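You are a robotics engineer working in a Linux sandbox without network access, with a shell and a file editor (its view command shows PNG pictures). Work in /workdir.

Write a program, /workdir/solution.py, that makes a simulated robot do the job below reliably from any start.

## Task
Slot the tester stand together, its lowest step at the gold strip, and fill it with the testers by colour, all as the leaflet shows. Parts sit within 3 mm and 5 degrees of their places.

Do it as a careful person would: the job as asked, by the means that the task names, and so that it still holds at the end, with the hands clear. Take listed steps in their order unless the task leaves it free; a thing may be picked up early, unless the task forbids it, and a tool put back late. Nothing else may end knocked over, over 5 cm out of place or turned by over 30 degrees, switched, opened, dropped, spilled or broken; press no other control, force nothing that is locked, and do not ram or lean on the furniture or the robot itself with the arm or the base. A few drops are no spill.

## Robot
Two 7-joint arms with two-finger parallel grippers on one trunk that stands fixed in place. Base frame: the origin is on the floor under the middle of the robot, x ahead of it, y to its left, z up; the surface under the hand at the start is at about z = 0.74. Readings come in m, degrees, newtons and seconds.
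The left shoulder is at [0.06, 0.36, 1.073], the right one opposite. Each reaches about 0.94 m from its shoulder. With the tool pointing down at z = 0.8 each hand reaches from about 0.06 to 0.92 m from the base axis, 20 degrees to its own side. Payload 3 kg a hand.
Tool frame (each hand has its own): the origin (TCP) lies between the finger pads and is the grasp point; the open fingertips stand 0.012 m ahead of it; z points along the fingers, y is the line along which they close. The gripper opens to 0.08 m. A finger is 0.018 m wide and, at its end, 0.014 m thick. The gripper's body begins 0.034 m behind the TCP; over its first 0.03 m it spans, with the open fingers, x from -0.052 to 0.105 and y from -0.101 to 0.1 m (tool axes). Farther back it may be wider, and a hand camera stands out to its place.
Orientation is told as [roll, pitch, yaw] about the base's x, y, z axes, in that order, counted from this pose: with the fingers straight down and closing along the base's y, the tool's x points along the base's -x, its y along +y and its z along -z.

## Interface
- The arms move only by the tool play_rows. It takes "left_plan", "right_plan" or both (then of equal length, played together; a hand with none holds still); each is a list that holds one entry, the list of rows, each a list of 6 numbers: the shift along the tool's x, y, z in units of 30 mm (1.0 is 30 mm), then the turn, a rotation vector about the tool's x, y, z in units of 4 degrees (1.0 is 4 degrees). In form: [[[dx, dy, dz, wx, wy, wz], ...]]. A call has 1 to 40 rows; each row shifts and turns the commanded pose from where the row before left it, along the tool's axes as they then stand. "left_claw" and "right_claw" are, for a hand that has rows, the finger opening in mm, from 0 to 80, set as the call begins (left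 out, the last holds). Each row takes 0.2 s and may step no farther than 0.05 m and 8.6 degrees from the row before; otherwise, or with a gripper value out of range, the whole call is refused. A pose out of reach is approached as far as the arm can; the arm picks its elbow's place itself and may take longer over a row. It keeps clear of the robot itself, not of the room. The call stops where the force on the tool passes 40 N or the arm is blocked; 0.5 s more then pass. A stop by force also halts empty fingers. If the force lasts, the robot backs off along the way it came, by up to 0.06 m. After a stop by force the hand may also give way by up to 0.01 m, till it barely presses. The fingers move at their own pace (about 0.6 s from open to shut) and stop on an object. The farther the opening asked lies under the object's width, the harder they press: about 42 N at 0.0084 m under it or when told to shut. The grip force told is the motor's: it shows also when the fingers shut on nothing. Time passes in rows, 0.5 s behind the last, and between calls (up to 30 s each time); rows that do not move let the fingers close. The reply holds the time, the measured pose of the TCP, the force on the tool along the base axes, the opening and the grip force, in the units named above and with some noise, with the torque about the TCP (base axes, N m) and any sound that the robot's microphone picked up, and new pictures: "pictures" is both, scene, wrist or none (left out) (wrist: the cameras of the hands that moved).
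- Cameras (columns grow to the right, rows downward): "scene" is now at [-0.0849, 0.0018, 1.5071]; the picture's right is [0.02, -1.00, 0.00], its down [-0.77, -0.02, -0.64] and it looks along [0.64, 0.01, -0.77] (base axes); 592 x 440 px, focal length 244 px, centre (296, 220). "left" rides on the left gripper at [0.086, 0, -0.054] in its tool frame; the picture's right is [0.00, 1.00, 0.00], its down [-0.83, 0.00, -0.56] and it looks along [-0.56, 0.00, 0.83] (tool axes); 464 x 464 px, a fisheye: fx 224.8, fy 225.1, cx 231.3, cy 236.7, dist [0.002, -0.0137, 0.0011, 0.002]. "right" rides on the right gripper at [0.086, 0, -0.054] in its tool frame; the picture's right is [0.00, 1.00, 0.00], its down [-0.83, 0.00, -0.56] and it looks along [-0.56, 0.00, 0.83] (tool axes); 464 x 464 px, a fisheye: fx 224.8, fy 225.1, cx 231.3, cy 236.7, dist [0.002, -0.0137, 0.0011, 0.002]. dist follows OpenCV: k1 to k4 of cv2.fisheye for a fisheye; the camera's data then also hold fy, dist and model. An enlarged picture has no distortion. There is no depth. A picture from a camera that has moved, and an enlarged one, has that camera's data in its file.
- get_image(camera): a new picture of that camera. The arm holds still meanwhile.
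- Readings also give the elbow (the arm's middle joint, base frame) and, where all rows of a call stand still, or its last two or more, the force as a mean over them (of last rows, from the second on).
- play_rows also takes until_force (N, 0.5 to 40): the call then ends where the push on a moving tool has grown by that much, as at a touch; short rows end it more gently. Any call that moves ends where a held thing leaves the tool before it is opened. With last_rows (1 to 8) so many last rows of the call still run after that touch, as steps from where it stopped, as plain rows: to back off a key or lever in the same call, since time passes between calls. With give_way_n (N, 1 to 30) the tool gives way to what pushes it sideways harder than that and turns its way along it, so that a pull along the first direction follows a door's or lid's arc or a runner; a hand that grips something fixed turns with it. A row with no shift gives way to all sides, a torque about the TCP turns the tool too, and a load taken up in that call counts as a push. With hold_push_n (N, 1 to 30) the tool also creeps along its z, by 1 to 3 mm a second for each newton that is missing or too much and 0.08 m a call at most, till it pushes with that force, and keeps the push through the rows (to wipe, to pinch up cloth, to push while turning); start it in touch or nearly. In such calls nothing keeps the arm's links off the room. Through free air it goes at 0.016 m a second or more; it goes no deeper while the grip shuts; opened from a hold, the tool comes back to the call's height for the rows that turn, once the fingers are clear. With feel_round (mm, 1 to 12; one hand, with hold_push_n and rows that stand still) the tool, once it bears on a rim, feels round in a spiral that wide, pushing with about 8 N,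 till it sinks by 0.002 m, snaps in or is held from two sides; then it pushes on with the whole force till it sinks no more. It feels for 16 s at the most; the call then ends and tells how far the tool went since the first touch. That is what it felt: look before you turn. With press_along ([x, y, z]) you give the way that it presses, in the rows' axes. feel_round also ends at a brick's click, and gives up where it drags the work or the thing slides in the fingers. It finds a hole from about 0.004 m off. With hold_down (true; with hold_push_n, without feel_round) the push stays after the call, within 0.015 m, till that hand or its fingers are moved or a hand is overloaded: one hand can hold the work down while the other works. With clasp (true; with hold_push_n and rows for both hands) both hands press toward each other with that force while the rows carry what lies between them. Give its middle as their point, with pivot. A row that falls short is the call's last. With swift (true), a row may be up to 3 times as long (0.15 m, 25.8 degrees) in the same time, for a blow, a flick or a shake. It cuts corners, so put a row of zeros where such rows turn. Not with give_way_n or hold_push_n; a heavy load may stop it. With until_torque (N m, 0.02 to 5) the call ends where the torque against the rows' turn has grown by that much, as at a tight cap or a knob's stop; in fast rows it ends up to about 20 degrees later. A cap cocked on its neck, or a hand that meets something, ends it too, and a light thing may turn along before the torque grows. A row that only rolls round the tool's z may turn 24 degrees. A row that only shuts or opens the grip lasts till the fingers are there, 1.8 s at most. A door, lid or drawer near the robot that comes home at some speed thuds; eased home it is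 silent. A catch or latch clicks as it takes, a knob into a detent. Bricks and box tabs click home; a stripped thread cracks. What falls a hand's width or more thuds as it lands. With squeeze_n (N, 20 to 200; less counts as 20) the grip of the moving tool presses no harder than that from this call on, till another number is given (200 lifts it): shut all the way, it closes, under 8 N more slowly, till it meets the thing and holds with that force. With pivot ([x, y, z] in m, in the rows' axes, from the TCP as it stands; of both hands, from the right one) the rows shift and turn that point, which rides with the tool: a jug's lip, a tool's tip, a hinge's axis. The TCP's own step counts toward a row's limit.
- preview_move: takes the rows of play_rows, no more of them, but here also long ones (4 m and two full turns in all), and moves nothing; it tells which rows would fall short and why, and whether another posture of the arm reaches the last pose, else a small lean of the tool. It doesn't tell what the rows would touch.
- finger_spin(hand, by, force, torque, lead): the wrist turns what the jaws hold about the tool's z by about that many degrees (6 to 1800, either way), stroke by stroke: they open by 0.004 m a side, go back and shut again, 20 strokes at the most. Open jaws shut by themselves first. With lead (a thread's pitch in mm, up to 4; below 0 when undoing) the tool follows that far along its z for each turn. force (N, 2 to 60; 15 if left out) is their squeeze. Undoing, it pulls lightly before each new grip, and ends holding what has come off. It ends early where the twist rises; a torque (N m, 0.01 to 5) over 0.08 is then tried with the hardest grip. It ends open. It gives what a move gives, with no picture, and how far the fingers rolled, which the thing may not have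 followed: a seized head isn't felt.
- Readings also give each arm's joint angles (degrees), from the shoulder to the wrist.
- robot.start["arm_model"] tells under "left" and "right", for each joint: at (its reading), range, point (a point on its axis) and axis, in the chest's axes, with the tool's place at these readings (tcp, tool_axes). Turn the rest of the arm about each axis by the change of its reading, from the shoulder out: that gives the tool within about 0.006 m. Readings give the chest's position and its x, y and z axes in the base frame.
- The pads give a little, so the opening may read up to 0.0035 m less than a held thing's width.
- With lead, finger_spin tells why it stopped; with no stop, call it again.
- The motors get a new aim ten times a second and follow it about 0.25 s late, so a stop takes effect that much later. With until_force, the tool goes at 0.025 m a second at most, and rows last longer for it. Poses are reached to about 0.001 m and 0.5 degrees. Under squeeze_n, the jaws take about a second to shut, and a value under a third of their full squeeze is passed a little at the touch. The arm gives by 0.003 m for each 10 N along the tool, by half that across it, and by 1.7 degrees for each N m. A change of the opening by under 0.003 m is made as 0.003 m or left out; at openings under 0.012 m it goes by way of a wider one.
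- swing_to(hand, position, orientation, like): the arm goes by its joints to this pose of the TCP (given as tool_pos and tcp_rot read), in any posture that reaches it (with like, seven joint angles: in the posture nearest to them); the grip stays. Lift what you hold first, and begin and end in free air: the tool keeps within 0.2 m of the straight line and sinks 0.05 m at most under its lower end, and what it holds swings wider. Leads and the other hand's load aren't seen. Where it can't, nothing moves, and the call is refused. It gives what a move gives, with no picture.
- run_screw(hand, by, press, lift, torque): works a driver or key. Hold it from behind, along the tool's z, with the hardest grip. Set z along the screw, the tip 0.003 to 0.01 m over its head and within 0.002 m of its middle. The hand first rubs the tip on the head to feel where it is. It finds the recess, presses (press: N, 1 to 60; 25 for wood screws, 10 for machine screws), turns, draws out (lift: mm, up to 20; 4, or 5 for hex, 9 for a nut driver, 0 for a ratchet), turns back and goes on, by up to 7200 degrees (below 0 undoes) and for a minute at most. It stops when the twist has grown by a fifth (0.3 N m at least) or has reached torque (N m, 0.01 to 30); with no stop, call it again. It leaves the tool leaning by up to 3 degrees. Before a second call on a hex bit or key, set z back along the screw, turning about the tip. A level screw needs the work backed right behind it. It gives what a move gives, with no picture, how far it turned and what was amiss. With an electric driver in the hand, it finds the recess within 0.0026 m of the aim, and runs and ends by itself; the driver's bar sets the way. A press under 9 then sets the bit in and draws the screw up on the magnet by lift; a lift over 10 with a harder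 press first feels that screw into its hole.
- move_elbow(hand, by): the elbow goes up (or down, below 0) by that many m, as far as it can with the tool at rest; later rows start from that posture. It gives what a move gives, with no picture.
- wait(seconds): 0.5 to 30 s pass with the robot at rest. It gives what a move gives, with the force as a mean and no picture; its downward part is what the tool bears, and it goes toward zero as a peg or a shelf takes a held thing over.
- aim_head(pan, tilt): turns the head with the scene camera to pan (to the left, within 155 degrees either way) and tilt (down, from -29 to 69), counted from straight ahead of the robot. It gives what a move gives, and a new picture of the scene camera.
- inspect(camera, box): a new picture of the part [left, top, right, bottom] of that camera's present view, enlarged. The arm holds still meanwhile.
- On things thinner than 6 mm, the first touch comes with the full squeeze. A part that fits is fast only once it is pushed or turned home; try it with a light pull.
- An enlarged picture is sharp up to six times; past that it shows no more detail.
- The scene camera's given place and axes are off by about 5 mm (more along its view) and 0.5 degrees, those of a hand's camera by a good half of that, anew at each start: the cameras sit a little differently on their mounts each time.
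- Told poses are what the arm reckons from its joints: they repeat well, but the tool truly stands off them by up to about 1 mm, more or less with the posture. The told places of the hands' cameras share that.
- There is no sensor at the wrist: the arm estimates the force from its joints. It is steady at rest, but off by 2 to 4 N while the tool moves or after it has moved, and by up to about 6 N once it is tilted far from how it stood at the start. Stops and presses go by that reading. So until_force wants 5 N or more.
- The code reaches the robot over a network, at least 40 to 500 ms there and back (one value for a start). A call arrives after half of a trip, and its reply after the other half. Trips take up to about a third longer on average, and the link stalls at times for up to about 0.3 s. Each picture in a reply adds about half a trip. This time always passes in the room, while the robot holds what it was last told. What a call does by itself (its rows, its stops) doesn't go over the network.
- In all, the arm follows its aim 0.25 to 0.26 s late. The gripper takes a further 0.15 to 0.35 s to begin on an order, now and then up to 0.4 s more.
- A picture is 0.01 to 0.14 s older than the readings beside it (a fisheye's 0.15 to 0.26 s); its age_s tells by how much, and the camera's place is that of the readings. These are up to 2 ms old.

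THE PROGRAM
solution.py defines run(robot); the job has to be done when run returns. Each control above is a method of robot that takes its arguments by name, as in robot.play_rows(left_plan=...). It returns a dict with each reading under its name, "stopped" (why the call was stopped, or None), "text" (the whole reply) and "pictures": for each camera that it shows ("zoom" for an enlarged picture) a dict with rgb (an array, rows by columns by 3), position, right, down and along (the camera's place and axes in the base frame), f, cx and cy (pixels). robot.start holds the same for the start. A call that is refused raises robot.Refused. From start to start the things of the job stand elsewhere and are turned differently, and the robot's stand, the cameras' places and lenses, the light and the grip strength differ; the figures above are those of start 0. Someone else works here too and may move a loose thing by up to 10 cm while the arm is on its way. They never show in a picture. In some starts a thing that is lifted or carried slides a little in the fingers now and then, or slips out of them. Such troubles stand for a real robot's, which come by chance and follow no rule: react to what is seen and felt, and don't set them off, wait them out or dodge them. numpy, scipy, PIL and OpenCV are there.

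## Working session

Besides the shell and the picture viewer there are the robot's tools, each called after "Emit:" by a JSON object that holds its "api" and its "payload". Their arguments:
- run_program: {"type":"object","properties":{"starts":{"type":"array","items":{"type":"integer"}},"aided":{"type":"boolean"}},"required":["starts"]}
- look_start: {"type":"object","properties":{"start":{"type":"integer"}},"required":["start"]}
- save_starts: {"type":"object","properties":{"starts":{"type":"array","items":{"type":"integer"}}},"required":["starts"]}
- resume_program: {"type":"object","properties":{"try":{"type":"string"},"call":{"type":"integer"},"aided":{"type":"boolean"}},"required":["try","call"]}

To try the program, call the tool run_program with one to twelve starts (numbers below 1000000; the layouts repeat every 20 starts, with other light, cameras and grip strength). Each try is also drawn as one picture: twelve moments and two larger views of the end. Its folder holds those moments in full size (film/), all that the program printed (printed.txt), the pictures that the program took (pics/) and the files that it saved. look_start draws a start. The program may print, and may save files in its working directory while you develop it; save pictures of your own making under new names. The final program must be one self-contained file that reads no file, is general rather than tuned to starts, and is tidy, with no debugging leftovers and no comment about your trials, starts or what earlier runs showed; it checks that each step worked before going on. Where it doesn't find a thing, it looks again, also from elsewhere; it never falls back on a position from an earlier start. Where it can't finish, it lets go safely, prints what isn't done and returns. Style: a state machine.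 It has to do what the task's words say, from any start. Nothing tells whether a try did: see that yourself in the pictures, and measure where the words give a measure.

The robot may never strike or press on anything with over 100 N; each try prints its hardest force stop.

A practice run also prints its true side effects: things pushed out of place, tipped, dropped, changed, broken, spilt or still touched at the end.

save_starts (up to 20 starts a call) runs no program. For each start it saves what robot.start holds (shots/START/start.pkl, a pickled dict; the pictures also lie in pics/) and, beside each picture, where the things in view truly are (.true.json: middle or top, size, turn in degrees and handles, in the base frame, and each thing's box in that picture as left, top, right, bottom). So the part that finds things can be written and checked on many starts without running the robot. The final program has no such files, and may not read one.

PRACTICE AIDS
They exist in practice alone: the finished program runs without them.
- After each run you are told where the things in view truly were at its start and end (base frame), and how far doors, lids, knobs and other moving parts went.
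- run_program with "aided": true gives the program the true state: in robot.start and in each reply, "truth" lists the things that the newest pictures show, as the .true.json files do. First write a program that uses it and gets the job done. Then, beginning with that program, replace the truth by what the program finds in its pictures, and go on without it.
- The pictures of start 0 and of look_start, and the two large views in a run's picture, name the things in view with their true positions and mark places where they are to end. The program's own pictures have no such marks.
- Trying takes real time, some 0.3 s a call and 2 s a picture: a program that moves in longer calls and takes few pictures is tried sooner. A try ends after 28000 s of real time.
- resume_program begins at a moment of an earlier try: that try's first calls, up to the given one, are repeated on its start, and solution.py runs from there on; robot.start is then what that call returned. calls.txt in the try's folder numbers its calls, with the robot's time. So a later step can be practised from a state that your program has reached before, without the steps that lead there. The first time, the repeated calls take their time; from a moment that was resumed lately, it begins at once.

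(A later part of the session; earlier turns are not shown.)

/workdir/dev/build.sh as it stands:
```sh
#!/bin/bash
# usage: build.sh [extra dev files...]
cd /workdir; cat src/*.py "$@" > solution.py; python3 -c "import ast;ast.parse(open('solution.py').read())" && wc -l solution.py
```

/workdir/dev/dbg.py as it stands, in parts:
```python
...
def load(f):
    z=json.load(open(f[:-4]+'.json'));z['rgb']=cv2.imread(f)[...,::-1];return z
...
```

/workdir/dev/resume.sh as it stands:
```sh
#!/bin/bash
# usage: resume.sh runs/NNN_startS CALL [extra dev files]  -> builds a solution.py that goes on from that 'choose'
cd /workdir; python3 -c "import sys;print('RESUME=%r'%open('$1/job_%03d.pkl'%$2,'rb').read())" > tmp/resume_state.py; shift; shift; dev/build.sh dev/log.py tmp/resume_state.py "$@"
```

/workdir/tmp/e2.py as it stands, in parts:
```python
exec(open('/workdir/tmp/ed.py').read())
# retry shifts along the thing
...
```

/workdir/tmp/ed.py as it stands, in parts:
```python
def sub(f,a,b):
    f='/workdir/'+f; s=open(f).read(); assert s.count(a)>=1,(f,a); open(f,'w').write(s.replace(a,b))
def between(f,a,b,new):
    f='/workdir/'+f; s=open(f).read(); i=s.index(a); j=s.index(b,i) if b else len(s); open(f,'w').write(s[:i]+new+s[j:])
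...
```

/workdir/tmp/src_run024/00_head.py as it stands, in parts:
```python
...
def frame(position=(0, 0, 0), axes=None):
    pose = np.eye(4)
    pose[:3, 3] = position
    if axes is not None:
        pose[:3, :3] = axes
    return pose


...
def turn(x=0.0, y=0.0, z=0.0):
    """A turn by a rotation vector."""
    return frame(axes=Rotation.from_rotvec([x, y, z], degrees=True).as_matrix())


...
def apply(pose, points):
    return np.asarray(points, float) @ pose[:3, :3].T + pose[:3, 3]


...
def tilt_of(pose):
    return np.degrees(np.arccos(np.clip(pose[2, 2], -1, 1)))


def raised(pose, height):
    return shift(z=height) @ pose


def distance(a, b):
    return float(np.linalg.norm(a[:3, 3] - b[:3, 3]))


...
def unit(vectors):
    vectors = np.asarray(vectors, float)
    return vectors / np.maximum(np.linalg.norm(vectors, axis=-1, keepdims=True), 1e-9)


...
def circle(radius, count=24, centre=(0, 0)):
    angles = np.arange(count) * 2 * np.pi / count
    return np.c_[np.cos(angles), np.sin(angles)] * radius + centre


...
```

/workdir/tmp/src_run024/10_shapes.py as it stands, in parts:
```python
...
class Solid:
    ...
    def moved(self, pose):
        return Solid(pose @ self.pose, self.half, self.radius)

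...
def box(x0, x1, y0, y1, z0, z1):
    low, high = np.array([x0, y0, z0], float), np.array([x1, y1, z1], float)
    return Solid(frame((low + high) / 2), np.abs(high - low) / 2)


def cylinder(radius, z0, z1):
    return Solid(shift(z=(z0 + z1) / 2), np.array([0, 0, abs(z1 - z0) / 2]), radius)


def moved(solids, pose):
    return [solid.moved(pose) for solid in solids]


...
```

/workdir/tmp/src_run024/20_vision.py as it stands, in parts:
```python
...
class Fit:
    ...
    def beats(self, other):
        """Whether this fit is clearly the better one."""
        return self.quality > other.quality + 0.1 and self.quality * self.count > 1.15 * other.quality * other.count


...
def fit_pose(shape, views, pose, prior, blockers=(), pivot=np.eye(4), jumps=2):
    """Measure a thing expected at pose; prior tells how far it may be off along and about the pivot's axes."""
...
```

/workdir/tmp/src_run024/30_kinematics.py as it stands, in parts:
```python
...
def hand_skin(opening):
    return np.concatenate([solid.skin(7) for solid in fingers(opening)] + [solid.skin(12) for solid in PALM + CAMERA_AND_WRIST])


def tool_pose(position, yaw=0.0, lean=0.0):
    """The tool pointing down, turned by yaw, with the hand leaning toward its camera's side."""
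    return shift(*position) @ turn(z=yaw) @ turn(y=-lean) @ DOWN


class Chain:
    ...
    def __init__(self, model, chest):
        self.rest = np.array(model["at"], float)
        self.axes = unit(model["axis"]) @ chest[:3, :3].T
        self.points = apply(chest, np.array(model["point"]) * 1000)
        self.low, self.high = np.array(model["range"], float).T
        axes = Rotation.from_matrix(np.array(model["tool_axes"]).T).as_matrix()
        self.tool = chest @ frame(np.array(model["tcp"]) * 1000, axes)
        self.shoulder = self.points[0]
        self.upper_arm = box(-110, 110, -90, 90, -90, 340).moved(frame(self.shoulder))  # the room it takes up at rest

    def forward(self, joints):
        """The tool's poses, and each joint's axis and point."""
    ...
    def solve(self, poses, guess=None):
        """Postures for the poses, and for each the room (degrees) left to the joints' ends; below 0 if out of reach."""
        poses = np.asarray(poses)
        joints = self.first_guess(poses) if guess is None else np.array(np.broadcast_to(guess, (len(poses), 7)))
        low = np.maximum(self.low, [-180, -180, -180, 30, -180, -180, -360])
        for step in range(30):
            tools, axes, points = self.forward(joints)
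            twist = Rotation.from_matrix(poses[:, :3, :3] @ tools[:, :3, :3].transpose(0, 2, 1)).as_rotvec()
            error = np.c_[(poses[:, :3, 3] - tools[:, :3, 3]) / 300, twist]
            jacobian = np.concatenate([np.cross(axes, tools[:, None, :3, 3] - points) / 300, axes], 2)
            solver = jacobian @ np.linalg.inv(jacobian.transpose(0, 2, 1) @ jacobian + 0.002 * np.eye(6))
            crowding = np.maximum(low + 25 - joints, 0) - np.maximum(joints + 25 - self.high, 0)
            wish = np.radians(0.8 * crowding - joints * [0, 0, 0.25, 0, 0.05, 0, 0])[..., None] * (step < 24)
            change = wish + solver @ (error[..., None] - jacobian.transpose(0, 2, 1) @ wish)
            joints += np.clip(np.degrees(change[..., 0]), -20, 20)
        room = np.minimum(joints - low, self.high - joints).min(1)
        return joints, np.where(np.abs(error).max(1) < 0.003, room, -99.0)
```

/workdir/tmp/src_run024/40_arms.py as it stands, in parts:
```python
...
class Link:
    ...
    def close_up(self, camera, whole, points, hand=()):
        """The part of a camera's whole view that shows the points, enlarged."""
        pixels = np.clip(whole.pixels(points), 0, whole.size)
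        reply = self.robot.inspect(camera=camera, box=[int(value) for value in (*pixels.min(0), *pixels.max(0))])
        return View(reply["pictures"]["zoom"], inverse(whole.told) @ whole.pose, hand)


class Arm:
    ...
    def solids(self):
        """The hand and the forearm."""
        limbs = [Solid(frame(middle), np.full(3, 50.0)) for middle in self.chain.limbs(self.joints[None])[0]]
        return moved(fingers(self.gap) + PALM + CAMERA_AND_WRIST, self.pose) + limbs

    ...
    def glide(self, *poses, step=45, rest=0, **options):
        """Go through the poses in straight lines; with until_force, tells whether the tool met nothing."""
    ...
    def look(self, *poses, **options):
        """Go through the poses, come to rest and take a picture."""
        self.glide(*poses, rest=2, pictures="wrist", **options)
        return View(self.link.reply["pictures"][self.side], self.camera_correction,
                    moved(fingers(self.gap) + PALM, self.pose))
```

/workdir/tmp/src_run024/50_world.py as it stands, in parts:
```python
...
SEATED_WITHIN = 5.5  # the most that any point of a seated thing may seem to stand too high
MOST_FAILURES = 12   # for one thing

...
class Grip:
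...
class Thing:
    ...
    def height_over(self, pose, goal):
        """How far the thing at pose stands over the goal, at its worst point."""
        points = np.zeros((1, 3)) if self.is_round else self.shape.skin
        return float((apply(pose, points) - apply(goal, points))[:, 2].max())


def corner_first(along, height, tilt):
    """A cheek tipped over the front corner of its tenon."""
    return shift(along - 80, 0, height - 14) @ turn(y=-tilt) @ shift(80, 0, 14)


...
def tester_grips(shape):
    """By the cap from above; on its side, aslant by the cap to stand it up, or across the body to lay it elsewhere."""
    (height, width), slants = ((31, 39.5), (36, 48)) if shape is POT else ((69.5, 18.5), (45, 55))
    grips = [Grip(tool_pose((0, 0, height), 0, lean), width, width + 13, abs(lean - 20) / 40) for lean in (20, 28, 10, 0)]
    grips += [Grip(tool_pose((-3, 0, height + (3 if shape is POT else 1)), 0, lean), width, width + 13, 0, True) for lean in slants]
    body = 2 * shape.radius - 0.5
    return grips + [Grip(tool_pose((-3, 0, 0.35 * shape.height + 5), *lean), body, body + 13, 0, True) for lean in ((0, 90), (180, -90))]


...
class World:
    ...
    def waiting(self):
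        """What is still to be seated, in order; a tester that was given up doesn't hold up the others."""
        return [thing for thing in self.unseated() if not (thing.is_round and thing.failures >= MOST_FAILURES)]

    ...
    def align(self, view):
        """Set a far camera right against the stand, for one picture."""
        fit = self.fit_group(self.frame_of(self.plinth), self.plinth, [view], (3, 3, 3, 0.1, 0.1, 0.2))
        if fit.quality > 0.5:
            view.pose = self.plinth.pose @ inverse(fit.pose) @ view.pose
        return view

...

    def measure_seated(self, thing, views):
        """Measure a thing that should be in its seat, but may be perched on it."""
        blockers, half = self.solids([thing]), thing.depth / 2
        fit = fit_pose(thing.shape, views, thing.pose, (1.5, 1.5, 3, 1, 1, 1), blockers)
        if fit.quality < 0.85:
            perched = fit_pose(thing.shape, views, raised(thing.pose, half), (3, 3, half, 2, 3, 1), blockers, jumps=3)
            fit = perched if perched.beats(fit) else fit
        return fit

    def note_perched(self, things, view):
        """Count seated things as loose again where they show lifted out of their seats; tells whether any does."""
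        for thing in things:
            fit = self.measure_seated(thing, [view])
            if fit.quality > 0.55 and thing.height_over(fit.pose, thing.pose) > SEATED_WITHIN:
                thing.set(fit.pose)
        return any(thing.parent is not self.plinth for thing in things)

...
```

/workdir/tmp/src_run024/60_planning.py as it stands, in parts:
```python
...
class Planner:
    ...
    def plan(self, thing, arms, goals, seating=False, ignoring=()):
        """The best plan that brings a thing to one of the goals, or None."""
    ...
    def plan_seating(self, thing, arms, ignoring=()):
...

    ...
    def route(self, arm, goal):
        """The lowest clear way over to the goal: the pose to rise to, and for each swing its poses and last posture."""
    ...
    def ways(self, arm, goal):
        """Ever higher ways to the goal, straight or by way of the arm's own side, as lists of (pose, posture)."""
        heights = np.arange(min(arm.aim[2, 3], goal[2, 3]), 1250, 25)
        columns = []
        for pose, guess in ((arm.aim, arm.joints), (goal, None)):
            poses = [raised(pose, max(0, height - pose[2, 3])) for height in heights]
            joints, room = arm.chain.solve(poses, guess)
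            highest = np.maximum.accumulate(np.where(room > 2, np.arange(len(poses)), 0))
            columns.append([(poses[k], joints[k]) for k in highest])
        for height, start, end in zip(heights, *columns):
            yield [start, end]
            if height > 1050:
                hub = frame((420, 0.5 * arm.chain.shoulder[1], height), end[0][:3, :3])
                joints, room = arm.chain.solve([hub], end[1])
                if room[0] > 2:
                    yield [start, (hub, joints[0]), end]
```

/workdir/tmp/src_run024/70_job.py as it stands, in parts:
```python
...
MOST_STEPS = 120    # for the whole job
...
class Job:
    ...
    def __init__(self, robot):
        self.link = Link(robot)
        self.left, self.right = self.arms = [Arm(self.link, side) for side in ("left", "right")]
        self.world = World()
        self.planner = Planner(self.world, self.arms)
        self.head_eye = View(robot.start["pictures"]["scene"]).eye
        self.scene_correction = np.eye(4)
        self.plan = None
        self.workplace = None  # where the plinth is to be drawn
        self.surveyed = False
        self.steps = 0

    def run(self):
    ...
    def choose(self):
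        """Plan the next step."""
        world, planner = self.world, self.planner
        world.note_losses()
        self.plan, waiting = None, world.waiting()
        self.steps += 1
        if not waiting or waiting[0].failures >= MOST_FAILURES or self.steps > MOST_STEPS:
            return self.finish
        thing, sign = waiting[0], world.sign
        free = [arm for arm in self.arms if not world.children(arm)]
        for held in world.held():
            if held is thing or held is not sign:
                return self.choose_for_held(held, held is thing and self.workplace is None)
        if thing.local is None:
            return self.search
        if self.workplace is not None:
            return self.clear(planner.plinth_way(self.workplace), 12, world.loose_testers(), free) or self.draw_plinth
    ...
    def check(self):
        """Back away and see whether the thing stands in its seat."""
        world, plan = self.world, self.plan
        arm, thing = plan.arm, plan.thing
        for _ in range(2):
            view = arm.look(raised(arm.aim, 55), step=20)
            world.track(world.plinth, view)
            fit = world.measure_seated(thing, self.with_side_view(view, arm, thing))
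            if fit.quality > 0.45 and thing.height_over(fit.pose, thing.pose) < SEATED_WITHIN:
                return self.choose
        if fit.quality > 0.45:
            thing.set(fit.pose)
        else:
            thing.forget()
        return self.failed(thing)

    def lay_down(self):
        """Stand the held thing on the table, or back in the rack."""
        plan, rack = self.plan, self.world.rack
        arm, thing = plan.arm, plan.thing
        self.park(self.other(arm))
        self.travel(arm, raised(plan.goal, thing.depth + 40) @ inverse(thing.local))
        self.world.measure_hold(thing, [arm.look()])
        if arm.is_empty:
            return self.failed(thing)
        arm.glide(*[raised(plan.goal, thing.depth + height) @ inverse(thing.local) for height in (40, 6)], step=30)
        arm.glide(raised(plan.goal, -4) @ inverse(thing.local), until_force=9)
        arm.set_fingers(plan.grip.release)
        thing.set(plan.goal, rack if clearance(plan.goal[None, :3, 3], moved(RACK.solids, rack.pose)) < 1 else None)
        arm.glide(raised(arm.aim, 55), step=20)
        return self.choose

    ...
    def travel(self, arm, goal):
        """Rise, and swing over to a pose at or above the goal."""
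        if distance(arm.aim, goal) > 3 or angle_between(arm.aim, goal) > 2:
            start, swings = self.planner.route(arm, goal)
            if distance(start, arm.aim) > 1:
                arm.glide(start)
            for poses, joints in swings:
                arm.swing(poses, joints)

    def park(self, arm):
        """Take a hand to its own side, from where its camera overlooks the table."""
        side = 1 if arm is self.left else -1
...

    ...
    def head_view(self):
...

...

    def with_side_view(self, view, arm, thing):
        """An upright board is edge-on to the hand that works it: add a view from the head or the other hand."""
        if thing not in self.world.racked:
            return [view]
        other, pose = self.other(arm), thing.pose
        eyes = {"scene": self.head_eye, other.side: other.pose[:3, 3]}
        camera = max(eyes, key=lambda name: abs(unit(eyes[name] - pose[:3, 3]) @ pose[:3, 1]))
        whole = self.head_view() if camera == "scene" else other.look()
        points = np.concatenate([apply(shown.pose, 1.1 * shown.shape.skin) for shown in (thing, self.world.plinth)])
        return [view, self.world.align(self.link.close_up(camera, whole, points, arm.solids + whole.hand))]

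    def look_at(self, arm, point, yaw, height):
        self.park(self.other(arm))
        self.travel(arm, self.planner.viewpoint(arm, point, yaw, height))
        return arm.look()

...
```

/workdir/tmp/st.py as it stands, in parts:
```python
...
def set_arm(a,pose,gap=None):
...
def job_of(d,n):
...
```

View /workdir/tmp/m.png

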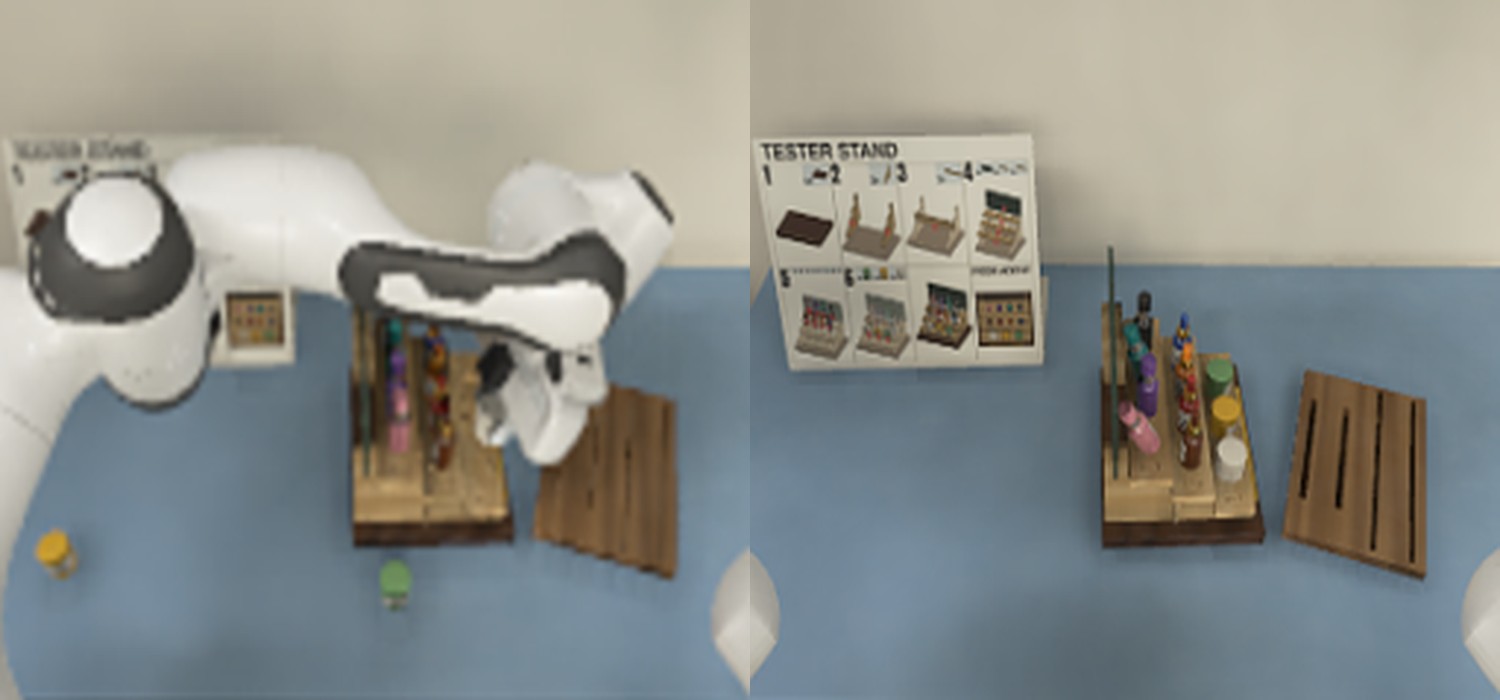

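```bash
cd /workdir; cat > tmp/a3.py <<'E'
exec(open('/workdir/tmp/st.py').read())
J,P=job_of('024_start135',377); W=J.world; a=J.left; pl=J.planner
st=pickle.load(open(f'runs/024_start135/st_377.pkl','rb')); pose,gap,j=st['tools']['left']
set_arm(a,pose,47); a.link.reply['left_joint angles']=j
start,sw=pl.route(a,tool_pose((360,600,1130),-72,28)); print(start[:3,3],[s[1] for s in sw])
print('planned start posture',a.chain.solve([start],j)[0][0])
# true posture: least change
jj=j.copy()
for _ in range(40):
    T,ax,pt=a.chain.forward(jj[None]); tw=Rotation.from_matrix(start[:3,:3]@T[0,:3,:3].T).as_rotvec(); e=np.r_[(start[:3,3]-T[0,:3,3])/300,tw]
    Jc=np.concatenate([np.cross(ax,T[:,None,:3,3]-pt)/300,ax],2)[0]; jj+=np.degrees(np.linalg.pinv(Jc.T)@e)*0.5
print('real-ish',jj)
for name,j0 in (('planned',a.chain.solve([start],j)[0][0]),('real',jj)):
  print(name)
  for s in np.linspace(0,1,13):
    T=a.chain.forward((j0+s*(sw[0][1]-j0))[None])[0][0]; sk=apply(T,hand_skin(47))
    print('  ',T[:3,3],[round(float(np.min([x.distance(sk).min() for x in moved(P[n].shape.solids,P[n].pose)]))) for n in ('pink spray','purple spray','teal spray','header sign')])
E
python3 tmp/a3.py
```

```text
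[ 443.4 -148.4  997.2] [array([  -0.4,    8.2,    4.9,  102.1,    4.1,   91.9, -161.6]), array([ -49.9,  -22.5,   -0.6,  133.2,   23.2,   85.6, -127.6])]
planned start posture [  49.    38.8   10.5   71.   -14.9   98.3 -195.7]
real-ish [  16.1   67.7   80.9   66.6  -63.3  119.4 -174.2]
planned
   [ 443.4 -148.4  997.2] [105, 98, 111, 136]
   [ 471.8 -115.2 1007.4] [91, 79, 81, 102]
   [ 497.3  -80.2 1017.2] [85, 76, 66, 71]
   [ 519.7  -43.6 1026.7] [90, 74, 71, 51]
   [ 538.9   -5.7 1035.8] [107, 82, 78, 47]
   [ 554.8   33.  1044.6] [132, 102, 89, 54]
   [ 567.5   72.4 1053. ] [162, 132, 114, 65]
   [ 576.8  112.1 1060.9] [186, 161, 143, 91]
   [ 582.9  151.8 1068.5] [213, 188, 167, 115]
   [ 585.8  191.2 1075.7] [242, 218, 198, 137]
   [ 585.6  229.9 1082.4] [274, 250, 232, 166]
   [ 582.4  267.8 1088.8] [306, 282, 266, 200]
   [ 576.4  304.6 1094.6] [338, 316, 300, 237]
real
   [ 443.4 -148.4  997.2] [105, 98, 111, 136]
   [ 450.1 -129.2  994.1] [90, 80, 92, 115]
   [ 460.4 -105.3  990.6] [71, 61, 69, 90]
   [473.5 -76.9 987.8] [52, 44, 44, 59]
   [488.7 -44.3 987. ] [39, 31, 34, 26]
   [504.9  -8.1 988.8] [47, 26, 43, 4]
   [521.2  31.2 993.9] [67, 45, 50, -1]
   [ 536.6   73.2 1002.4] [86, 60, 61, 10]
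   [ 550.4  117.1 1014.6] [123, 92, 78, 38]
   [ 561.8  162.5 1030.1] [168, 141, 120, 66]
   [ 570.2  209.1 1048.9] [220, 196, 176, 115]
   [ 575.2  256.5 1070.5] [277, 253, 237, 172]
   [ 576.4  304.6 1094.6] [338, 316, 300, 237]
```

```bash
cd /workdir; grep -H "out of reach" runs/02[0-4]_*/log.txt runs/01[6-9]*/log.txt | sed 's/runs\///; s/\/log.txt:/ /; s/F \[[^]]*\]//; s/hand out of reach, approached as far as the arm can//; s/  */ /g' | cut -c1-190; echo; grep -h -A1 "REFUSED swing" runs/02[0-4]_*/log.txt | grep play_ | sed 's/F \[.*//; s/  */ /g' | cut -c1-100
```

```text
022_start115 518.5 #304 play_ l 17 [ 291.4 -244.2 1014.2] [ 2.5 -25.6 -60. ] gap 34.7 left : row 16 (row 16: the arm would meet the other arm; short by 0.023 m and 1.0 degrees)
022_start115 520.0 #306 play_ l 8 [ 291.8 -244. 1014.4] [ 2.4 -25.6 -60.1] gap 34.7 left : row 1 (row 1: the arm would meet the other arm; short by 0.022 m and 7.0 degrees)
022_start115 764.2 #433 play_ l 20 [ 310.1 -402.6 922.8] [ 0.8 -18.4 -74.6] gap 26.4 left : row 19 (row 19: the arm would meet the other arm; short by 0.022 m and 1.0 degrees)
022_start115 766.3 #435 play_ l 8 [ 303.8 -406.5 914.4] [ 0.8 -17.9 -80.1] gap 26.4 left : row 2 (row 2: the arm would meet the other arm; short by 0.011 m and 6.0 degrees)
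022_start115 767.7 #437 play_ l 8 [ 303.9 -406.5 914.5] [ 0.8 -17.9 -80.1] gap 26.4 left : row 1 (row 1: the arm would meet the other arm; short by 0.011 m and 1.0 degrees)
022_start115 769.1 #439 play_ l 8 [ 303.9 -406.5 914.5] [ 0.8 -17.9 -80.1] gap 26.4 left : row 1 (row 1: the arm would meet the other arm; short by 0.011 m and 6.0 degrees)
022_start115 783.9 #448 play_ l 3 [ 252.3 -436.1 876.4] [ 0. -28.3 -120.1] gap 39.1 left : row 3 (row 3: the arm would meet the other arm; short by 0.021 m and 0.0 degrees) | stops so far: 1
022_start117 683.8 #321 play_ r 16 [318.2 333.8 963.6] [ 0.1 -20.8 14.3] gap 27.0 right : row 16 (row 16: the arm would meet the other arm; short by 0.032 m and 1.0 degrees)
022_start126 701.7 #398 play_ l 7 {'left_claw': 52.5} [ 331.3 -313.4 1059.9] [ 0.2 42.1 -179. ] gap 52.1 left : row 1 (row 1: the arm would meet the other arm; short by 0.04 m and 0.0 degree
024_start135 382.1 #227 play_ l 17 [ 299. -240.2 992.3] [ 3.1 -25.6 -45.6] gap 34.7 left : row 16 (row 16: the arm would meet the other arm; short by 0.031 m and 2.0 degrees)
024_start135 383.2 #229 play_ l 12 [ 299.5 -240. 992.3] [ 3.1 -25.5 -45.6] gap 34.7 left : row 1 (row 1: the arm would meet the other arm; short by 0.011 m and 5.0 degrees)
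024_start135 619.3 #357 play_ l 20 [ 262.9 -432.1 887.2] [ 0.1 -28. -119.6] gap 26.1 left : row 20 (row 20: the arm would meet the other arm; short by 0.011 m and 0.0 degrees)
024_start135 621.8 #359 play_ l 8 [ 260.7 -436. 872.4] [ 0.3 -24.1 -127.4] gap 26.1 left : row 5 (row 5: the arm would meet the other arm; short by 0.004 m and 2.0 degrees)
024_start135 634.5 #367 play_ l 3 [ 253.5 -437.1 874.8] [ -0.1 -28.3 -119.9] gap 39.0 left : row 3 (row 3: the arm would meet the other arm; short by 0.021 m and 0.0 degrees)
019_start100 395.1 #229 play_ r 6 [ 552.5 134.7 1073.4] [ 0.1 -19.9 -120.1] gap 18.3 right : row 6 (row 6: the arm is stretched; short by 0.011 m and 0.0 degrees)
019_start100 396.2 #231 play_ r 1 [ 551.3 133.8 1077.4] [ 0.1 -20. -120.1] gap 18.3 right : row 1 (row 1: the arm is stretched; short by 0.02 m and 0.0 degrees)
019_start100 397.2 #233 play_ r 1 [ 550.7 133.4 1081.4] [ 0.1 -19.8 -120.1] gap 18.3 right : row 1 (row 1: the arm is stretched; short by 0.015 m and 0.0 degrees)
019_start100 398.3 #235 play_ r 1 [ 549.3 131.4 1088.5] [ 0.1 -19.8 -120.1] gap 18.3 right : row 1 (row 1: the arm is stretched; short by 0.009 m and 0.0 degrees)

556.4 #294 play_ r 24 [ 582. -15.2 1006.8] [ 0.2 -44.7 17.2] 
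518.5 #304 play_ l 17 [ 291.4 -244.2 1014.2] [ 2.5 -25.6 -60. ] 
520.0 #306 play_ l 8 [ 291.8 -244. 1014.4] [ 2.4 -25.6 -60.1] 
764.2 #433 play_ l 20 [ 310.1 -402.6 922.8] [ 0.8 -18.4 -74.6] 
766.3 #435 play_ l 8 [ 303.8 -406.5 914.4] [ 0.8 -17.9 -80.1] 
767.7 #437 play_ l 8 [ 303.9 -406.5 914.5] [ 0.8 -17.9 -80.1] 
769.1 #439 play_ l 8 [ 303.9 -406.5 914.5] [ 0.8 -17.9 -80.1] 
771.9 #441 play_ l 8 [ 253.3 -436. 860.8] [ 0.1 -28.3 -120.3] 
817.0 #463 play_ r 19 [346.3 420. 910.3] [ 0. -19.9 74.7] 
683.8 #321 play_ r 16 [318.2 333.8 963.6] [ 0.1 -20.8 14.3] 
711.7 #332 play_ l 26 [ 490.2 -62.5 1034.6] [ -0.3 -27.9 -4.3] 
700.3 #397 play_ l 16 [ 331.4 -313.4 1059.8] [ 0.2 42.1 -179. ] 
181.4 #84 play_ r 24 [ 359.3 -599.9 1130.2] [ 0.3 -27.9 42. ] 
382.1 #227 play_ l 17 [ 299. -240.2 992.3] [ 3.1 -25.6 -45.6] 
383.2 #229 play_ l 12 [ 299.5 -240. 992.3] [ 3.1 -25.5 -45.6] 
619.3 #357 play_ l 20 [ 262.9 -432.1 887.2] [ 0.1 -28. -119.6] 
621.8 #359 play_ l 8 [ 260.7 -436. 872.4] [ 0.3 -24.1 -127.4] 
624.2 #361 play_ l 8 [ 253.5 -437.8 860.8] [ 0. -27.7 -119.9] 
640.0 #369 play_ l 24 [ 443. -151.9 896.9] [ -0.2 -28.3 104. ] 
667.6 #383 play_ r 19 [346.2 420.8 909.8] [ 0.1 -20. 75. ] 
601.6 #320 play_ l 26 [ 490.4 -62.2 1035. ] [ -0.2 -27.6 -4.5] 
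355.5 #194 play_ r 24 [ 681.4 -105.3 1029.5] [ -0.2 -20. -173.4] 
```

```bash
cd /workdir; cp -r src tmp/src_ctx9; cat tmp/ed.py; cat tmp/dry.py; cat tmp/pic.py; cat dev/dbg.py | head -30; grep -H "left the tool" runs/0*/log.txt | sed 's/runs\///; s/\/log.txt:/ /; s/F \[.*//; s/  */ /g' | cut -c1-120
```

```text
def sub(f,a,b):
    f='/workdir/'+f; s=open(f).read(); assert s.count(a)>=1,(f,a); open(f,'w').write(s.replace(a,b))
def between(f,a,b,new):
    f='/workdir/'+f; s=open(f).read(); i=s.index(a); j=s.index(b,i) if b else len(s); open(f,'w').write(s[:i]+new+s[j:])
H,S,V,F,K,A,W,P,J=['src/'+n+'.py' for n in('00_head','10_shapes','20_vision','25_finding','30_kinematics','40_arms','50_world','60_planning','70_job')]
D='dev/log.py'
# plan-level dry run on the 20 layouts
exec(open('/workdir/dev/dbg.py').read())
import time
np.set_printoptions(precision=0,suppress=True,linewidth=200)
class R:
    class Refused(Exception): pass
def dry(s,verbose=False):
    r=R(); r.start=pickle.load(open(f'/workdir/shots/{s}/start.pkl','rb'))
    J=Job(r); W=J.world; T=truth(s)
    W.plinth.set(T['plinth']); W.plinth.local[2,3]=766
    rk=T['cheek1']@shift(y=-75); rk[2,3]=760; W.rack.set(rk)
    for part,(_,slot) in zip([*W.cheeks,W.brace,W.sign],RACK_SLOTS): part.parent,part.local=W.rack,slot
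    sc=[View(r.start['pictures']['scene'])]
    W.table=table_outline(sc[0])
    W.shelves[0].set(T['pshelf']); W.shelves[1].set(T['bshelf'])
    for t in W.testers:
        n=t.name.split()[0]
        if n in T: t.set(shift(*T[n][:3,3]))
    W.find(W.leaflet,sc)
    for t in W.missing():
        if not W.find(t,sc):
            if t.is_round:
                for y in (-480,480,-540,540,-400,400):
                    if clearance(np.array([[450.,y,770]]),W.solids())>45: t.set(shift(450,y,740)); break
            elif t is not W.leaflet: t.set(shift(y=-82 if T['bshelf'][1,3]<T['pshelf'][1,3] else 82)@T['bshelf'])
    if verbose: print([(t.name,t.pose[:2,3],round(yaw_of(t.pose))) for t in W.shelves+[W.leaflet] if t.local is not None])
    t0=time.time(); J.workplace=J.planner.workplace(); out=['%d plinth %s %.0f'%(s,W.plinth.pose[:2,3],yaw_of(W.plinth.pose)),'table x0 %.0f'%W.table[:,0].min(),'wp %s %.1fs'%(None if J.workplace is None else J.workplace[:2,3],time.time()-t0)]
    held={}
    for k in range(60):
        st=J.choose(); n=st.__name__; p=J.plan
        if n in('take','put','lay_down'):
            if p.goal is None: p.thing.parent=p.arm; p.thing.local=inverse(p.grip.tool); p.thing.grip=p.grip; p.arm.link.reply=dict(p.arm.link.reply,**{p.arm.side+'_tool_pos':[.36,.6*(1 if p.arm.side=='left' else -1),1.13]}); out.append('hold'+p.arm.side[0])
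            elif p.seating: p.thing.parent,p.thing.local=W.plinth,p.goal; gi=[i for i,g in enumerate(p.thing.grips) if g is p.grip][0]; out.append(p.thing.name[:3]+p.arm.side[0].upper()+(str(gi) if gi else ''))
            else: p.thing.set(p.goal,W.rack if p.thing in W.racked else None); out.append('ASIDE(%s%s%s)'%(p.thing.name[:3],p.arm.side[0].upper(),p.goal[:2,3]))
        elif n=='hand_over':
            a=J.other(W.sign.parent); W.sign.parent=a; a.link.reply=dict(a.link.reply,**{a.side+'_tool_pos':[.36,.6*(1 if a.side=='left' else -1),1.13]}); out.append('HO')
        elif n=='draw_plinth':
            d=J.planner.plan_drag(J.workplace,J.arms); out.append('DRAG(%s)'%(d and (d[0].side,d[1][:2,3]),)); W.plinth.set(J.workplace); J.workplace=None
        elif n=='choose': out.append('?')
        else: out.append(n+str([t.name for t in W.waiting()][:1])); break
    print(' '.join(out),'%.0fs'%(time.time()-t0),flush=True)
for s in map(int,sys.argv[1:]): dry(s)
exec(open('/workdir/dev/dbg.py').read())
import os,re
_idx={}
def own_view(d,n,side):
    S=pickle.load(open(f'{d}/st_{n:03d}.pkl','rb')); tool=S['tools'][side][0]
    if (d,side) not in _idx:
        fs=sorted(f for f in glob.glob(f'{d}/pics/*_{side}.json') if not os.path.basename(f).startswith('000'))
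        ns=[int(l.split()[-1]) for l in open(d+'/log.txt') if 'LOOK '+side in l]
        _idx[d,side]=dict(zip(ns,fs[len(fs)-len(ns):]))
    f=_idx[d,side][n]; p=load(f[:-5]+'.png')
    assert np.linalg.norm(np.array(p['position'])*1000-apply(tool,[86,0,-54]))<2
    return View(p,S['corr'][side],moved(fingers(S['tools'][side][1])+PALM,tool)),S
def world_of(S):
    W=World(); T={t.name:t for t in W.things}
    for k,p,q in S['things']: T[k].local=p
    for k,p,q in S['things']:
        if q in('plinth','rack') and p is not None: T[k].set(p,T[q])
    return W,T
import sys,glob,json,pickle
exec(''.join(open(f).read() for f in sorted(glob.glob('/workdir/src/*.py'))))
def load(f):
    z=json.load(open(f[:-4]+'.json'));z['rgb']=cv2.imread(f)[...,::-1];return z
def overlay(view,items,scale=2,blockers=(),im=None):
    if im is None: im=cv2.resize((view.rgb[...,::-1]*255).astype(np.uint8),None,fx=scale,fy=scale,interpolation=cv2.INTER_CUBIC)
    for shape,pose,col in items:
        P,_=shape.edges(apply(inverse(pose),view.eye)); P=apply(pose,P)
        ok=np.ones(len(P),bool)
        for s in list(blockers)+view.hand: ok&=~s.hides(view.eye,P+unit(view.eye-P),-0.2)
        for u in (view.pixels(P[ok])+0.5)*scale-0.5:
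            if 0<=u[0]<im.shape[1]-1 and 0<=u[1]<im.shape[0]-1: im[int(u[1]+.5),int(u[0]+.5)]=col
    return im
def tpose(t,dz):
    return shift(*(np.array(t['centre'])*1000+[0,0,dz]))@turn(z=t['yaw'])
def truth(s):
    T=json.load(open(f'/workdir/shots/{s%20}/pics/000_scene.true.json'))['things']
    N=['plinth','cheek1','cheek2','brace','sign','white','yellow','green','pshelf','brown','red','orange','blue','bshelf','pink','purple']
    dz={'plinth':13,'cheek1':-60.5,'cheek2':-60.5,'brace':-20,'sign':-55,'pshelf':-6,'bshelf':-6}
    out={n:tpose(t,dz.get(n,0)) for n,t in zip(N,T)}
    for n in out:
        if n not in dz: out[n][2,3]=740
    return out
016_start84 118.0 #61 play_ r 4 [ 574.2 -414.3 1005.4] [ 0.1 -20.1 -1.7] 
016_start85 496.4 #265 play_ r 4 [379.3 140.9 980.2] [ 0.1 -19.9 14.9] 
016_start85 695.3 #369 play_ l 4 [ 418.2 -168. 919.9] [ 0.2 -20.1 -0.3] 
019_start100 213.2 #120 play_ l 4 [591.2 301.4 956.3] [ 0.1 -0.1 -87.1] 
021_start85 663.3 #351 play_ l 4 [471.9 386.6 953.1] [ 0.1 -20. -119.9] 
022_start112 240.4 #142 play_ l 3 [716. 254.7 783.8] [ -0.2 0. -90. ] 
022_start112 704.9 #404 play_ r 4 [ 683.8 -506.4 808.3] [ -0.1 -20.1 15.1] 
022_start114 623.2 #364 play_ r 3 [462.3 -41.8 805. ] [ 0.1 -20.1 -0.1] 
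022_start114 647.2 #376 play_ l 3 [456.8 -40.5 796.2] [ 0.2 -20.1 -14.9] 
022_start118 625.7 #354 play_ l 3 [424.5 200.5 904.1] [ 0. -20.1 -164.9] 
024_start146 213.2 #118 swing r 0 [ 577.3 -334. 980.2] [ 0.2 0.3 20.4] 
```

```bash
cd /workdir; cat > tmp/e1.py <<'E'
exec(open('/workdir/tmp/ed.py').read())
sub(K,"self.upper_arm = box(-110, 110, -90, 90, -90, 340).moved(frame(self.shoulder))  # the room it takes up at rest",
      "self.upper_arm = cylinder(165, -90, 340).moved(frame(self.shoulder))  # the room that the robot keeps free round it")
sub(K,'''        """Postures for the poses, and for each the room (degrees) left to the joints' ends; below 0 if out of reach."""
''','''        """Postures for the poses, upright or near the guess, and the room left to the joints' ends (below 0 if out of reach)."""
''')
sub(K,"        for step in range(30):\n","        upright = np.array([0, 0, 0.25, 0, 0.05, 0, 0]) * (guess is None)\n        for step in range(30):\n")
sub(K,"wish = np.radians(0.8 * crowding - joints * [0, 0, 0.25, 0, 0.05, 0, 0])","wish = np.radians(0.8 * crowding - upright * joints)")
sub(P,"heights = np.arange(min(arm.aim[2, 3], goal[2, 3]), 1250, 25)","heights = np.arange(min(arm.aim[2, 3], goal[2, 3]) // 25 * 25, 1250, 25)")
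sub(J,'''            start, swings = self.planner.route(arm, goal)
            if distance(start, arm.aim) > 1:
                arm.glide(start)
''','''            for _ in range(3):  # the arm picks its own posture as it rises, and the swings depend on that
                start, swings = self.planner.route(arm, goal)
                if distance(start, arm.aim) < 2:
                    break
                arm.glide(start)
''')
sub(W,"abs(lean - 20) / 40) for lean in (20, 28, 10, 0)]","abs(lean - 20) / 40) for lean in (20, 28, 10, 0, -35)]")
E
python3 tmp/e1.py; python3 tmp/a3.py | head -18; (python3 tmp/dry.py 0 1 2 3 4 5 6 7 8 9 > tmp/dry_a.txt &  python3 tmp/dry.py 10 11 12 13 14 15 16 17 18 19 > tmp/dry_b.txt; wait); cat tmp/dry_a.txt tmp/dry_b.txt | cut -c1-330
```

```text
[ 443.4 -148.4 1050. ] [array([ -15.5,   20.8,   40.3,   96.9,  -19.3,  104.8, -152.1]), array([ -49.9,  -22.5,   -0.6,  133.2,   23.2,   85.6, -127.6])]
planned start posture [  19.    64.1   81.3   60.5  -61.8  124.1 -176.7]
real-ish [  18.9   64.4   81.8   60.5  -62.3  124.3 -176.6]
planned
   [ 443.4 -148.4 1050. ] [137, 132, 142, 152]
   [ 455.9 -128.9 1054.6] [132, 126, 131, 137]
   [ 468.7 -106.9 1057.1] [123, 118, 119, 120]
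   [ 481.5  -82.4 1058.1] [114, 111, 110, 104]
   [ 494.2  -55.4 1058. ] [105, 101, 105, 88]
   [ 506.5  -26.  1057.1] [103, 94, 101, 75]
   [ 517.9    5.8 1055.9] [107, 92, 95, 64]
   [ 528.1   39.8 1054.6] [116, 99, 98, 56]
   [ 536.7   75.7 1053.7] [120, 103, 103, 56]
   [ 543.3  113.1 1053.3] [135, 110, 103, 62]
   [ 547.7  151.7 1053.6] [157, 131, 117, 69]
   [ 549.5  191.  1054.6] [184, 161, 144, 91]
   [ 548.7  230.5 1056.5] [215, 194, 180, 125]
real
0 plinth [588. -25.] -7 table x0 296 wp None 0.9s lefR rigR1 holdr HO croR HO potL1 midL topL heaR pinR purR teaR blaR broL redR oraR bluR2 whiR yelR greR1 finish[] 7s
1 plinth [722. 112.] -92 table x0 392 wp [662. 112.] 2.6s ASIDE(whiR[445. 100.]) DRAG(('left', array([-107.,  -18.]))) lefL rigR1 holdr HO croR HO potL midL2 topL heaR pinL1 purR teaL ? ? ? ? ? ? ? ? ? ? ? ? broL redL oraR bluL whiL yelL greR finish[] 20s
2 plinth [591.  16.] -101 table x0 288 wp None 1.0s lefR rigR1 holdr HO croR HO potL1 midL topL heaR pinL1 purR teaL blaR broL redR oraL bluL whiR yelR greR finish[] 6s
3 plinth [606.  54.] 82 table x0 296 wp None 1.1s lefR rigR1 holdr croL potL midL1 ? ? ? ? ? ? ? ? ? ? ? ? finish['top shelf'] 8s
4 plinth [592. -71.] -86 table x0 296 wp None 1.7s lefR rigR1 holdr HO croR potR midR1 HO topL heaR pinR1 purL teaL ? ? ? ? ? ? ? ? ? ? ? ? broL redR oraR bluR whiL yelR greR finish[] 16s
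5 plinth [597.   9.] -97 table x0 296 wp None 0.9s lefR rigR1 holdr HO croR HO potL midL topL heaR pinL1 purL teaR blaL broL redR oraL bluL whiR yelL greR finish[] 7s
6 plinth [676. -70.] -176 table x0 284 wp [656. -50.] 2.2s DRAG(('left', array([-107.,  -18.]))) lefR rigR4 holdr HO croR HO potL1 midL topL heaR pinL1 purL teaL blaL broL redR oraL bluL whiL yelL greL finish[] 8s
7 plinth [738.  64.] -105 table x0 444 wp [698.  24.] 2.0s ASIDE(blaR[ 570. -350.]) DRAG(('left', array([107., -18.]))) lefR3 rigR1 holdr HO croR HO potL midL topL2 heaR pinL1 purL teaL blaR broL redR oraL bluR whiR yelL greR finish[] 11s
8 plinth [613. -32.] -84 table x0 284 wp None 1.0s lefR rigR1 holdr HO croR potR midR1 HO topL heaR pinL1 purR teaL blaL broL redR oraL bluR whiR yelR greR finish[] 6s
9 plinth [808.  91.] -180 table x0 392 wp [728. 131.] 2.9s ASIDE(oraL[495. 325.]) DRAG(('right', array([110., -18.]))) lefL rigL2 holdr HO croR HO potL1 midL topL heaR pinL1 purL ASIDE(teaR[ 445. -100.]) teaL blaL broL redL oraL bluL whiL yelL greL finish[] 15s
10 plinth [689. -13.] 91 table x0 100 wp [609. -13.] 2.3s DRAG(('left', array([110.,  28.]))) lefR rigR1 holdr HO croR HO potL1 midL topL heaR pinL1 purR teaL blaL broR redL oraL bluR whiR yelL greL finish[] 9s
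11 plinth [571.  74.] -91 table x0 280 wp None 1.0s lefL rigR1 holdr croL potL midL topL heaR pinL1 purR1 teaL blaR broL redR oraR bluL whiR yelL greR finish[] 6s
12 plinth [711. -55.] -94 table x0 396 wp [691. -55.] 2.1s DRAG(('left', array([-107.,  -18.]))) lefR rigR1 holdr HO croR HO potL midL topL1 heaR pinL1 purR teaL blaR broL redR oraL bluR whiR yelL greR finish[] 8s
13 plinth [710. -75.] -81 table x0 396 wp [690. -75.] 1.9s DRAG(('left', array([-110.,  -18.]))) lefR rigR1 holdr HO croR HO potL midL topL1 heaR pinR1 purR teaL1 blaR broL redR oraL bluR whiR yelR greR finish[] 8s
14 plinth [649. -38.] -92 table x0 340 wp None 1.0s lefR rigR1 holdr HO croR potR HO midL topL heaR pinL purR teaL1 blaL1 broL redR oraL bluR whiL yelR greR finish[] 7s
15 plinth [504. -80.] 2 table x0 192 wp None 1.0s lefR rigR1 holdr HO croR potR1 midR2 HO topL heaR pinR purL1 teaR blaR broR redR oraR bluR ASIDE(whiR[320. 100.]) whiR yelR greR finish[] 10s
16 plinth [768.  37.] -180 table x0 404 wp [688.  37.] 2.1s ASIDE(purR[ 470. -100.]) ASIDE(pinL[470.  75.]) DRAG(('left', array([-107.,  -18.]))) lefL rigR4 holdr HO croR HO potL midL topL heaR pinL1 purL teaL ? ? ? ? ? ? ? ? ? ? ? ? broL redR oraL1 bluL ASIDE(whiR[445. -50.]) whiL yelL greL finish[] 32s
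17 plinth [503. -39.] -94 table x0 196 wp None 1.3s lefR rigR1 holdr HO croR potR midR1 HO topL heaR pinL1 purR1 teaL blaR broR redR1 oraL1 bluL whiL yelR greR finish[] 7s
18 plinth [611.  53.] -91 table x0 300 wp None 1.3s lefR rigR1 holdr croL potL midL topL heaR pinL1 purR teaL1 blaL broL redR oraL bluL whiL yelL greR finish[] 7s
19 plinth [615. -19.] -174 table x0 296 wp None 0.9s lefR rigR4 holdr HO croR HO potL1 midL topL heaR pinL1 purL1 teaL blaR broL redL oraL1 bluL whiL yelL greL finish[] 6s
```

```bash
cd /workdir; cat > tmp/e2.py <<'E'
exec(open('/workdir/tmp/ed.py').read())
sub(W,'''    grips = [Grip(tool_pose((0, 0, height), 0, lean), width, width + 13, abs(lean - 20) / 40) for lean in (20, 28, 10, 0, -35)]
''','''    grips = [Grip(tool_pose((0, 0, height), 0, lean), width, width + 13, cost)
             for lean, cost in ((20, 0), (28, 0.2), (10, 0.25), (0, 0.5), (42, 1.6), (-35, 1.6))]
''')
sub(W,'''        points = np.zeros((1, 3)) if self.is_round else self.shape.skin
''','''        points = np.zeros((1, 3)) if self.is_round else self.shape.skin
''')
sub(W,'''def corner_first(''','''    def is_seated_at(self, pose):
        """Whether a thing that was put in its seat stands right at the measured pose."""
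        return self.height_over(pose, self.pose) < SEATED_WITHIN and tilt_of(pose) < UPRIGHT_WITHIN


def corner_first(''')
sub(W,'''[:, 2].max())


    def is_seated_at''','''[:, 2].max())

    def is_seated_at''')
sub(W,'''MOST_FAILURES = 12 ''','''UPRIGHT_WITHIN = 7   # and the most that it may seem to lean
MOST_FAILURES = 12 ''')
between(W,"    def measure_seated(","    def note_perched",'''    def measure_seated(self, thing, views):
        """Measure a thing that should be in its seat, but may be perched on it or lean out of it."""
        blockers, half = self.solids([thing]), thing.depth / 2
        fit = fit_pose(thing.shape, views, thing.pose, (1.5, 1.5, 3, 1, 1, 1), blockers)
        others = []
        if fit.quality < 0.85:
            others += [fit_pose(thing.shape, views, raised(thing.pose, half), (3, 3, half, 2, 3, 1), blockers, jumps=3)]
        if fit.quality < 0.6 and thing.is_round:
            others += [fit_pose(thing.shape, views, raised(thing.pose, half) @ turn(*lean), (2, 2, 2, 5, 5, 0), blockers, jumps=3)
                       for lean in circle(20, 8)]
        other = max(others, key=lambda other: other.quality, default=fit)
        return other if other.beats(fit) else fit

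''')
sub(W,"if fit.quality > 0.55 and thing.height_over(fit.pose, thing.pose) > SEATED_WITHIN:","if fit.quality > 0.55 and not thing.is_seated_at(fit.pose):")
sub(J,"if fit.quality > 0.45 and thing.height_over(fit.pose, thing.pose) < SEATED_WITHIN:","if fit.quality > 0.45 and thing.is_seated_at(fit.pose):")
sub(J,'''        if not waiting or waiting[0].failures >= MOST_FAILURES or self.steps > MOST_STEPS:
            return self.finish
''','''        if self.steps > MOST_STEPS or waiting and waiting[0].failures >= MOST_FAILURES:
            return self.finish
        if not waiting:
            return self.review
''')
sub(J,'''    def lay_down(self):''','''    def review(self):
        """Look the filled stand over with all three cameras, and go closer to a tester that doesn't show in its seat."""
        world = self.world
        seated = [thing for thing in world.testers if thing.parent is world.plinth]
        for arm in self.arms:
            self.park(arm)
        views = [self.stand_view(arm, seated) for arm in (None, *self.arms)]
        for thing in seated:
            fit = world.measure_seated(thing, views)
            if thing not in self.doubted and not (fit.quality > 0.5 and thing.is_seated_at(fit.pose)):
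                self.doubted.append(thing)
                self.plan = plan = self.planner.plan_seating(thing, self.arms, seated)
                if plan:
                    self.travel(plan.arm, raised(world.plinth.pose @ plan.goal @ plan.grip.tool, 45))
                    return self.check
        return self.finish

    def lay_down(self):''')
sub(J,"        self.surveyed = False\n","        self.surveyed = False\n        self.doubted = []      # the testers that were looked at again after the stand was filled\n")
between(J,"    def with_side_view(","    def look_at(",'''    def stand_view(self, arm, things, hand=()):
        """The stand and the things, enlarged from afar by an arm's camera or (None) by the head's."""
        whole = arm.look() if arm else self.head_view()
        points = np.concatenate([apply(thing.pose, 1.1 * thing.shape.skin) for thing in (*things, self.world.plinth)])
        return self.world.align(self.link.close_up(arm.side if arm else "scene", whole, points, [*hand, *whole.hand]))

    def with_side_view(self, view, arm, thing):
        """An upright board is edge-on to the hand that works it: add a view from the head or the other hand."""
        if thing not in self.world.racked:
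            return [view]
        other, pose = self.other(arm), thing.pose
        eyes = {None: self.head_eye, other: other.pose[:3, 3]}
        looker = max(eyes, key=lambda looker: abs(unit(eyes[looker] - pose[:3, 3]) @ pose[:3, 1]))
        return [view, self.stand_view(looker, [thing], arm.solids)]

''')
E
python3 tmp/e2.py; tail -5 runs/024_start135/calls.txt; ls runs/024_start135/job_4*; tail -8 runs/024_start135/log.txt | cut -c1-150; dev/resume.sh runs/024_start135 415
```

```text
405 722.6 s play_rows
406 724.1 s play_rows
407 725.6 s play_rows
408 727.1 s play_rows
409 730.3 s swing_to
runs/024_start135/job_415.pkl
727.1 #415    LOOK right 415
727.1 #415       fit group22 pr 5.0 d [ 0.2 -0.1  0.  -0.  -0.   0. ] q 0.73 796 0.4
727.1 #415       fit POT pr 1.5 d [-0.4  1.   0.9  0.3 -0.2 -0. ] q 1.00 72 0.6
727.1 #415    SEATED green pot q 1.00 h 0.9
727.1 #415 STATE choose
727.1 #415 STATE finish
730.3 #416     swing r 0  [ 359.9 -600.  1130.7] [  0.1 -28.1  72. ] F [ 2.6 -0.1  1.4] gap 47.2  
730.3 #416 STATE report
2035 solution.py
```

Emit:
{"api": "resume_program", "payload": {"try": "024_start135", "call": 408}}

```text
start 135: the program ran to its end; ended at 738 s after 8 calls; force stops 0; side effects: none; picture: runs/025_start135/film.png
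truly, at the start (base frame, m): stand plinth middle [0.504, -0.08, 0.753], turned 2.0 degrees; stepped cheek middle [0.505, -0.282, 0.82], turned -17.0 degrees; stepped cheek middle [0.49, -0.329, 0.82], turned -17.0 degrees; cross brace middle [0.476, -0.377, 0.766], turned -17.0 degrees; header sign middle [0.461, -0.425, 0.801], turned -17.0 degrees; tester pot middle [0.253, -0.436, 0.76], turned -91.0 degrees; tester pot middle [0.346, 0.42, 0.76], turned -59.0 degrees; tester pot middle [0.309, -0.031, 0.76], turned -87.0 degrees; pot shelf middle [0.468, 0.262, 0.746], turned 0.0 degrees; tester dropper middle [0.242, 0.158, 0.784], turned -177.0 degrees; tester dropper middle [0.234, -0.135, 0.784], turned 7.0 degrees; tester dropper middle [0.315, 0.054, 0.784], turned 140.0 degrees; tester dropper middle [0.481, 0.084, 0.784], turned -7.0 degrees; bottle shelf middle [0.485, 0.17, 0.746], turned 0.0 degrees; tester spray middle [0.311, -0.147, 0.784], turned 138.0 degrees; tester spray middle [0.242, -0.274, 0.784], turned -106.0 degrees
truly, at the end (base frame, m): stand plinth middle [0.504, -0.081, 0.753], turned 2.0 degrees; stepped cheek middle [0.396, -0.079, 0.826], turned 92.0 degrees; stepped cheek middle [0.612, -0.072, 0.826], turned 92.0 degrees; cross brace middle [0.504, -0.07, 0.797], turned -178.0 degrees; header sign middle [0.501, 0.012, 0.92], turned -178.0 degrees; tester pot middle [0.443, -0.151, 0.81], turned 132.0 degrees; tester pot middle [0.507, -0.148, 0.81], turned -30.0 degrees; tester pot middle [0.571, -0.146, 0.81], turned -13.0 degrees; pot shelf middle [0.507, -0.148, 0.792], turned 2.0 degrees; tester dropper middle [0.431, -0.092, 0.866], turned 170.0 degrees; tester dropper middle [0.481, -0.091, 0.866], turned -100.0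 degrees; tester dropper middle [0.53, -0.089, 0.866], turned -131.0 degrees; tester dropper middle [0.58, -0.087, 0.866], turned -141.0 degrees; bottle shelf middle [0.503, -0.032, 0.856], turned 2.0 degrees; tester spray middle [0.428, -0.035, 0.898], turned 50.0 degrees; tester spray middle [0.478, -0.033, 0.898], turned 147.0 degrees
The stand is built and filled.
```

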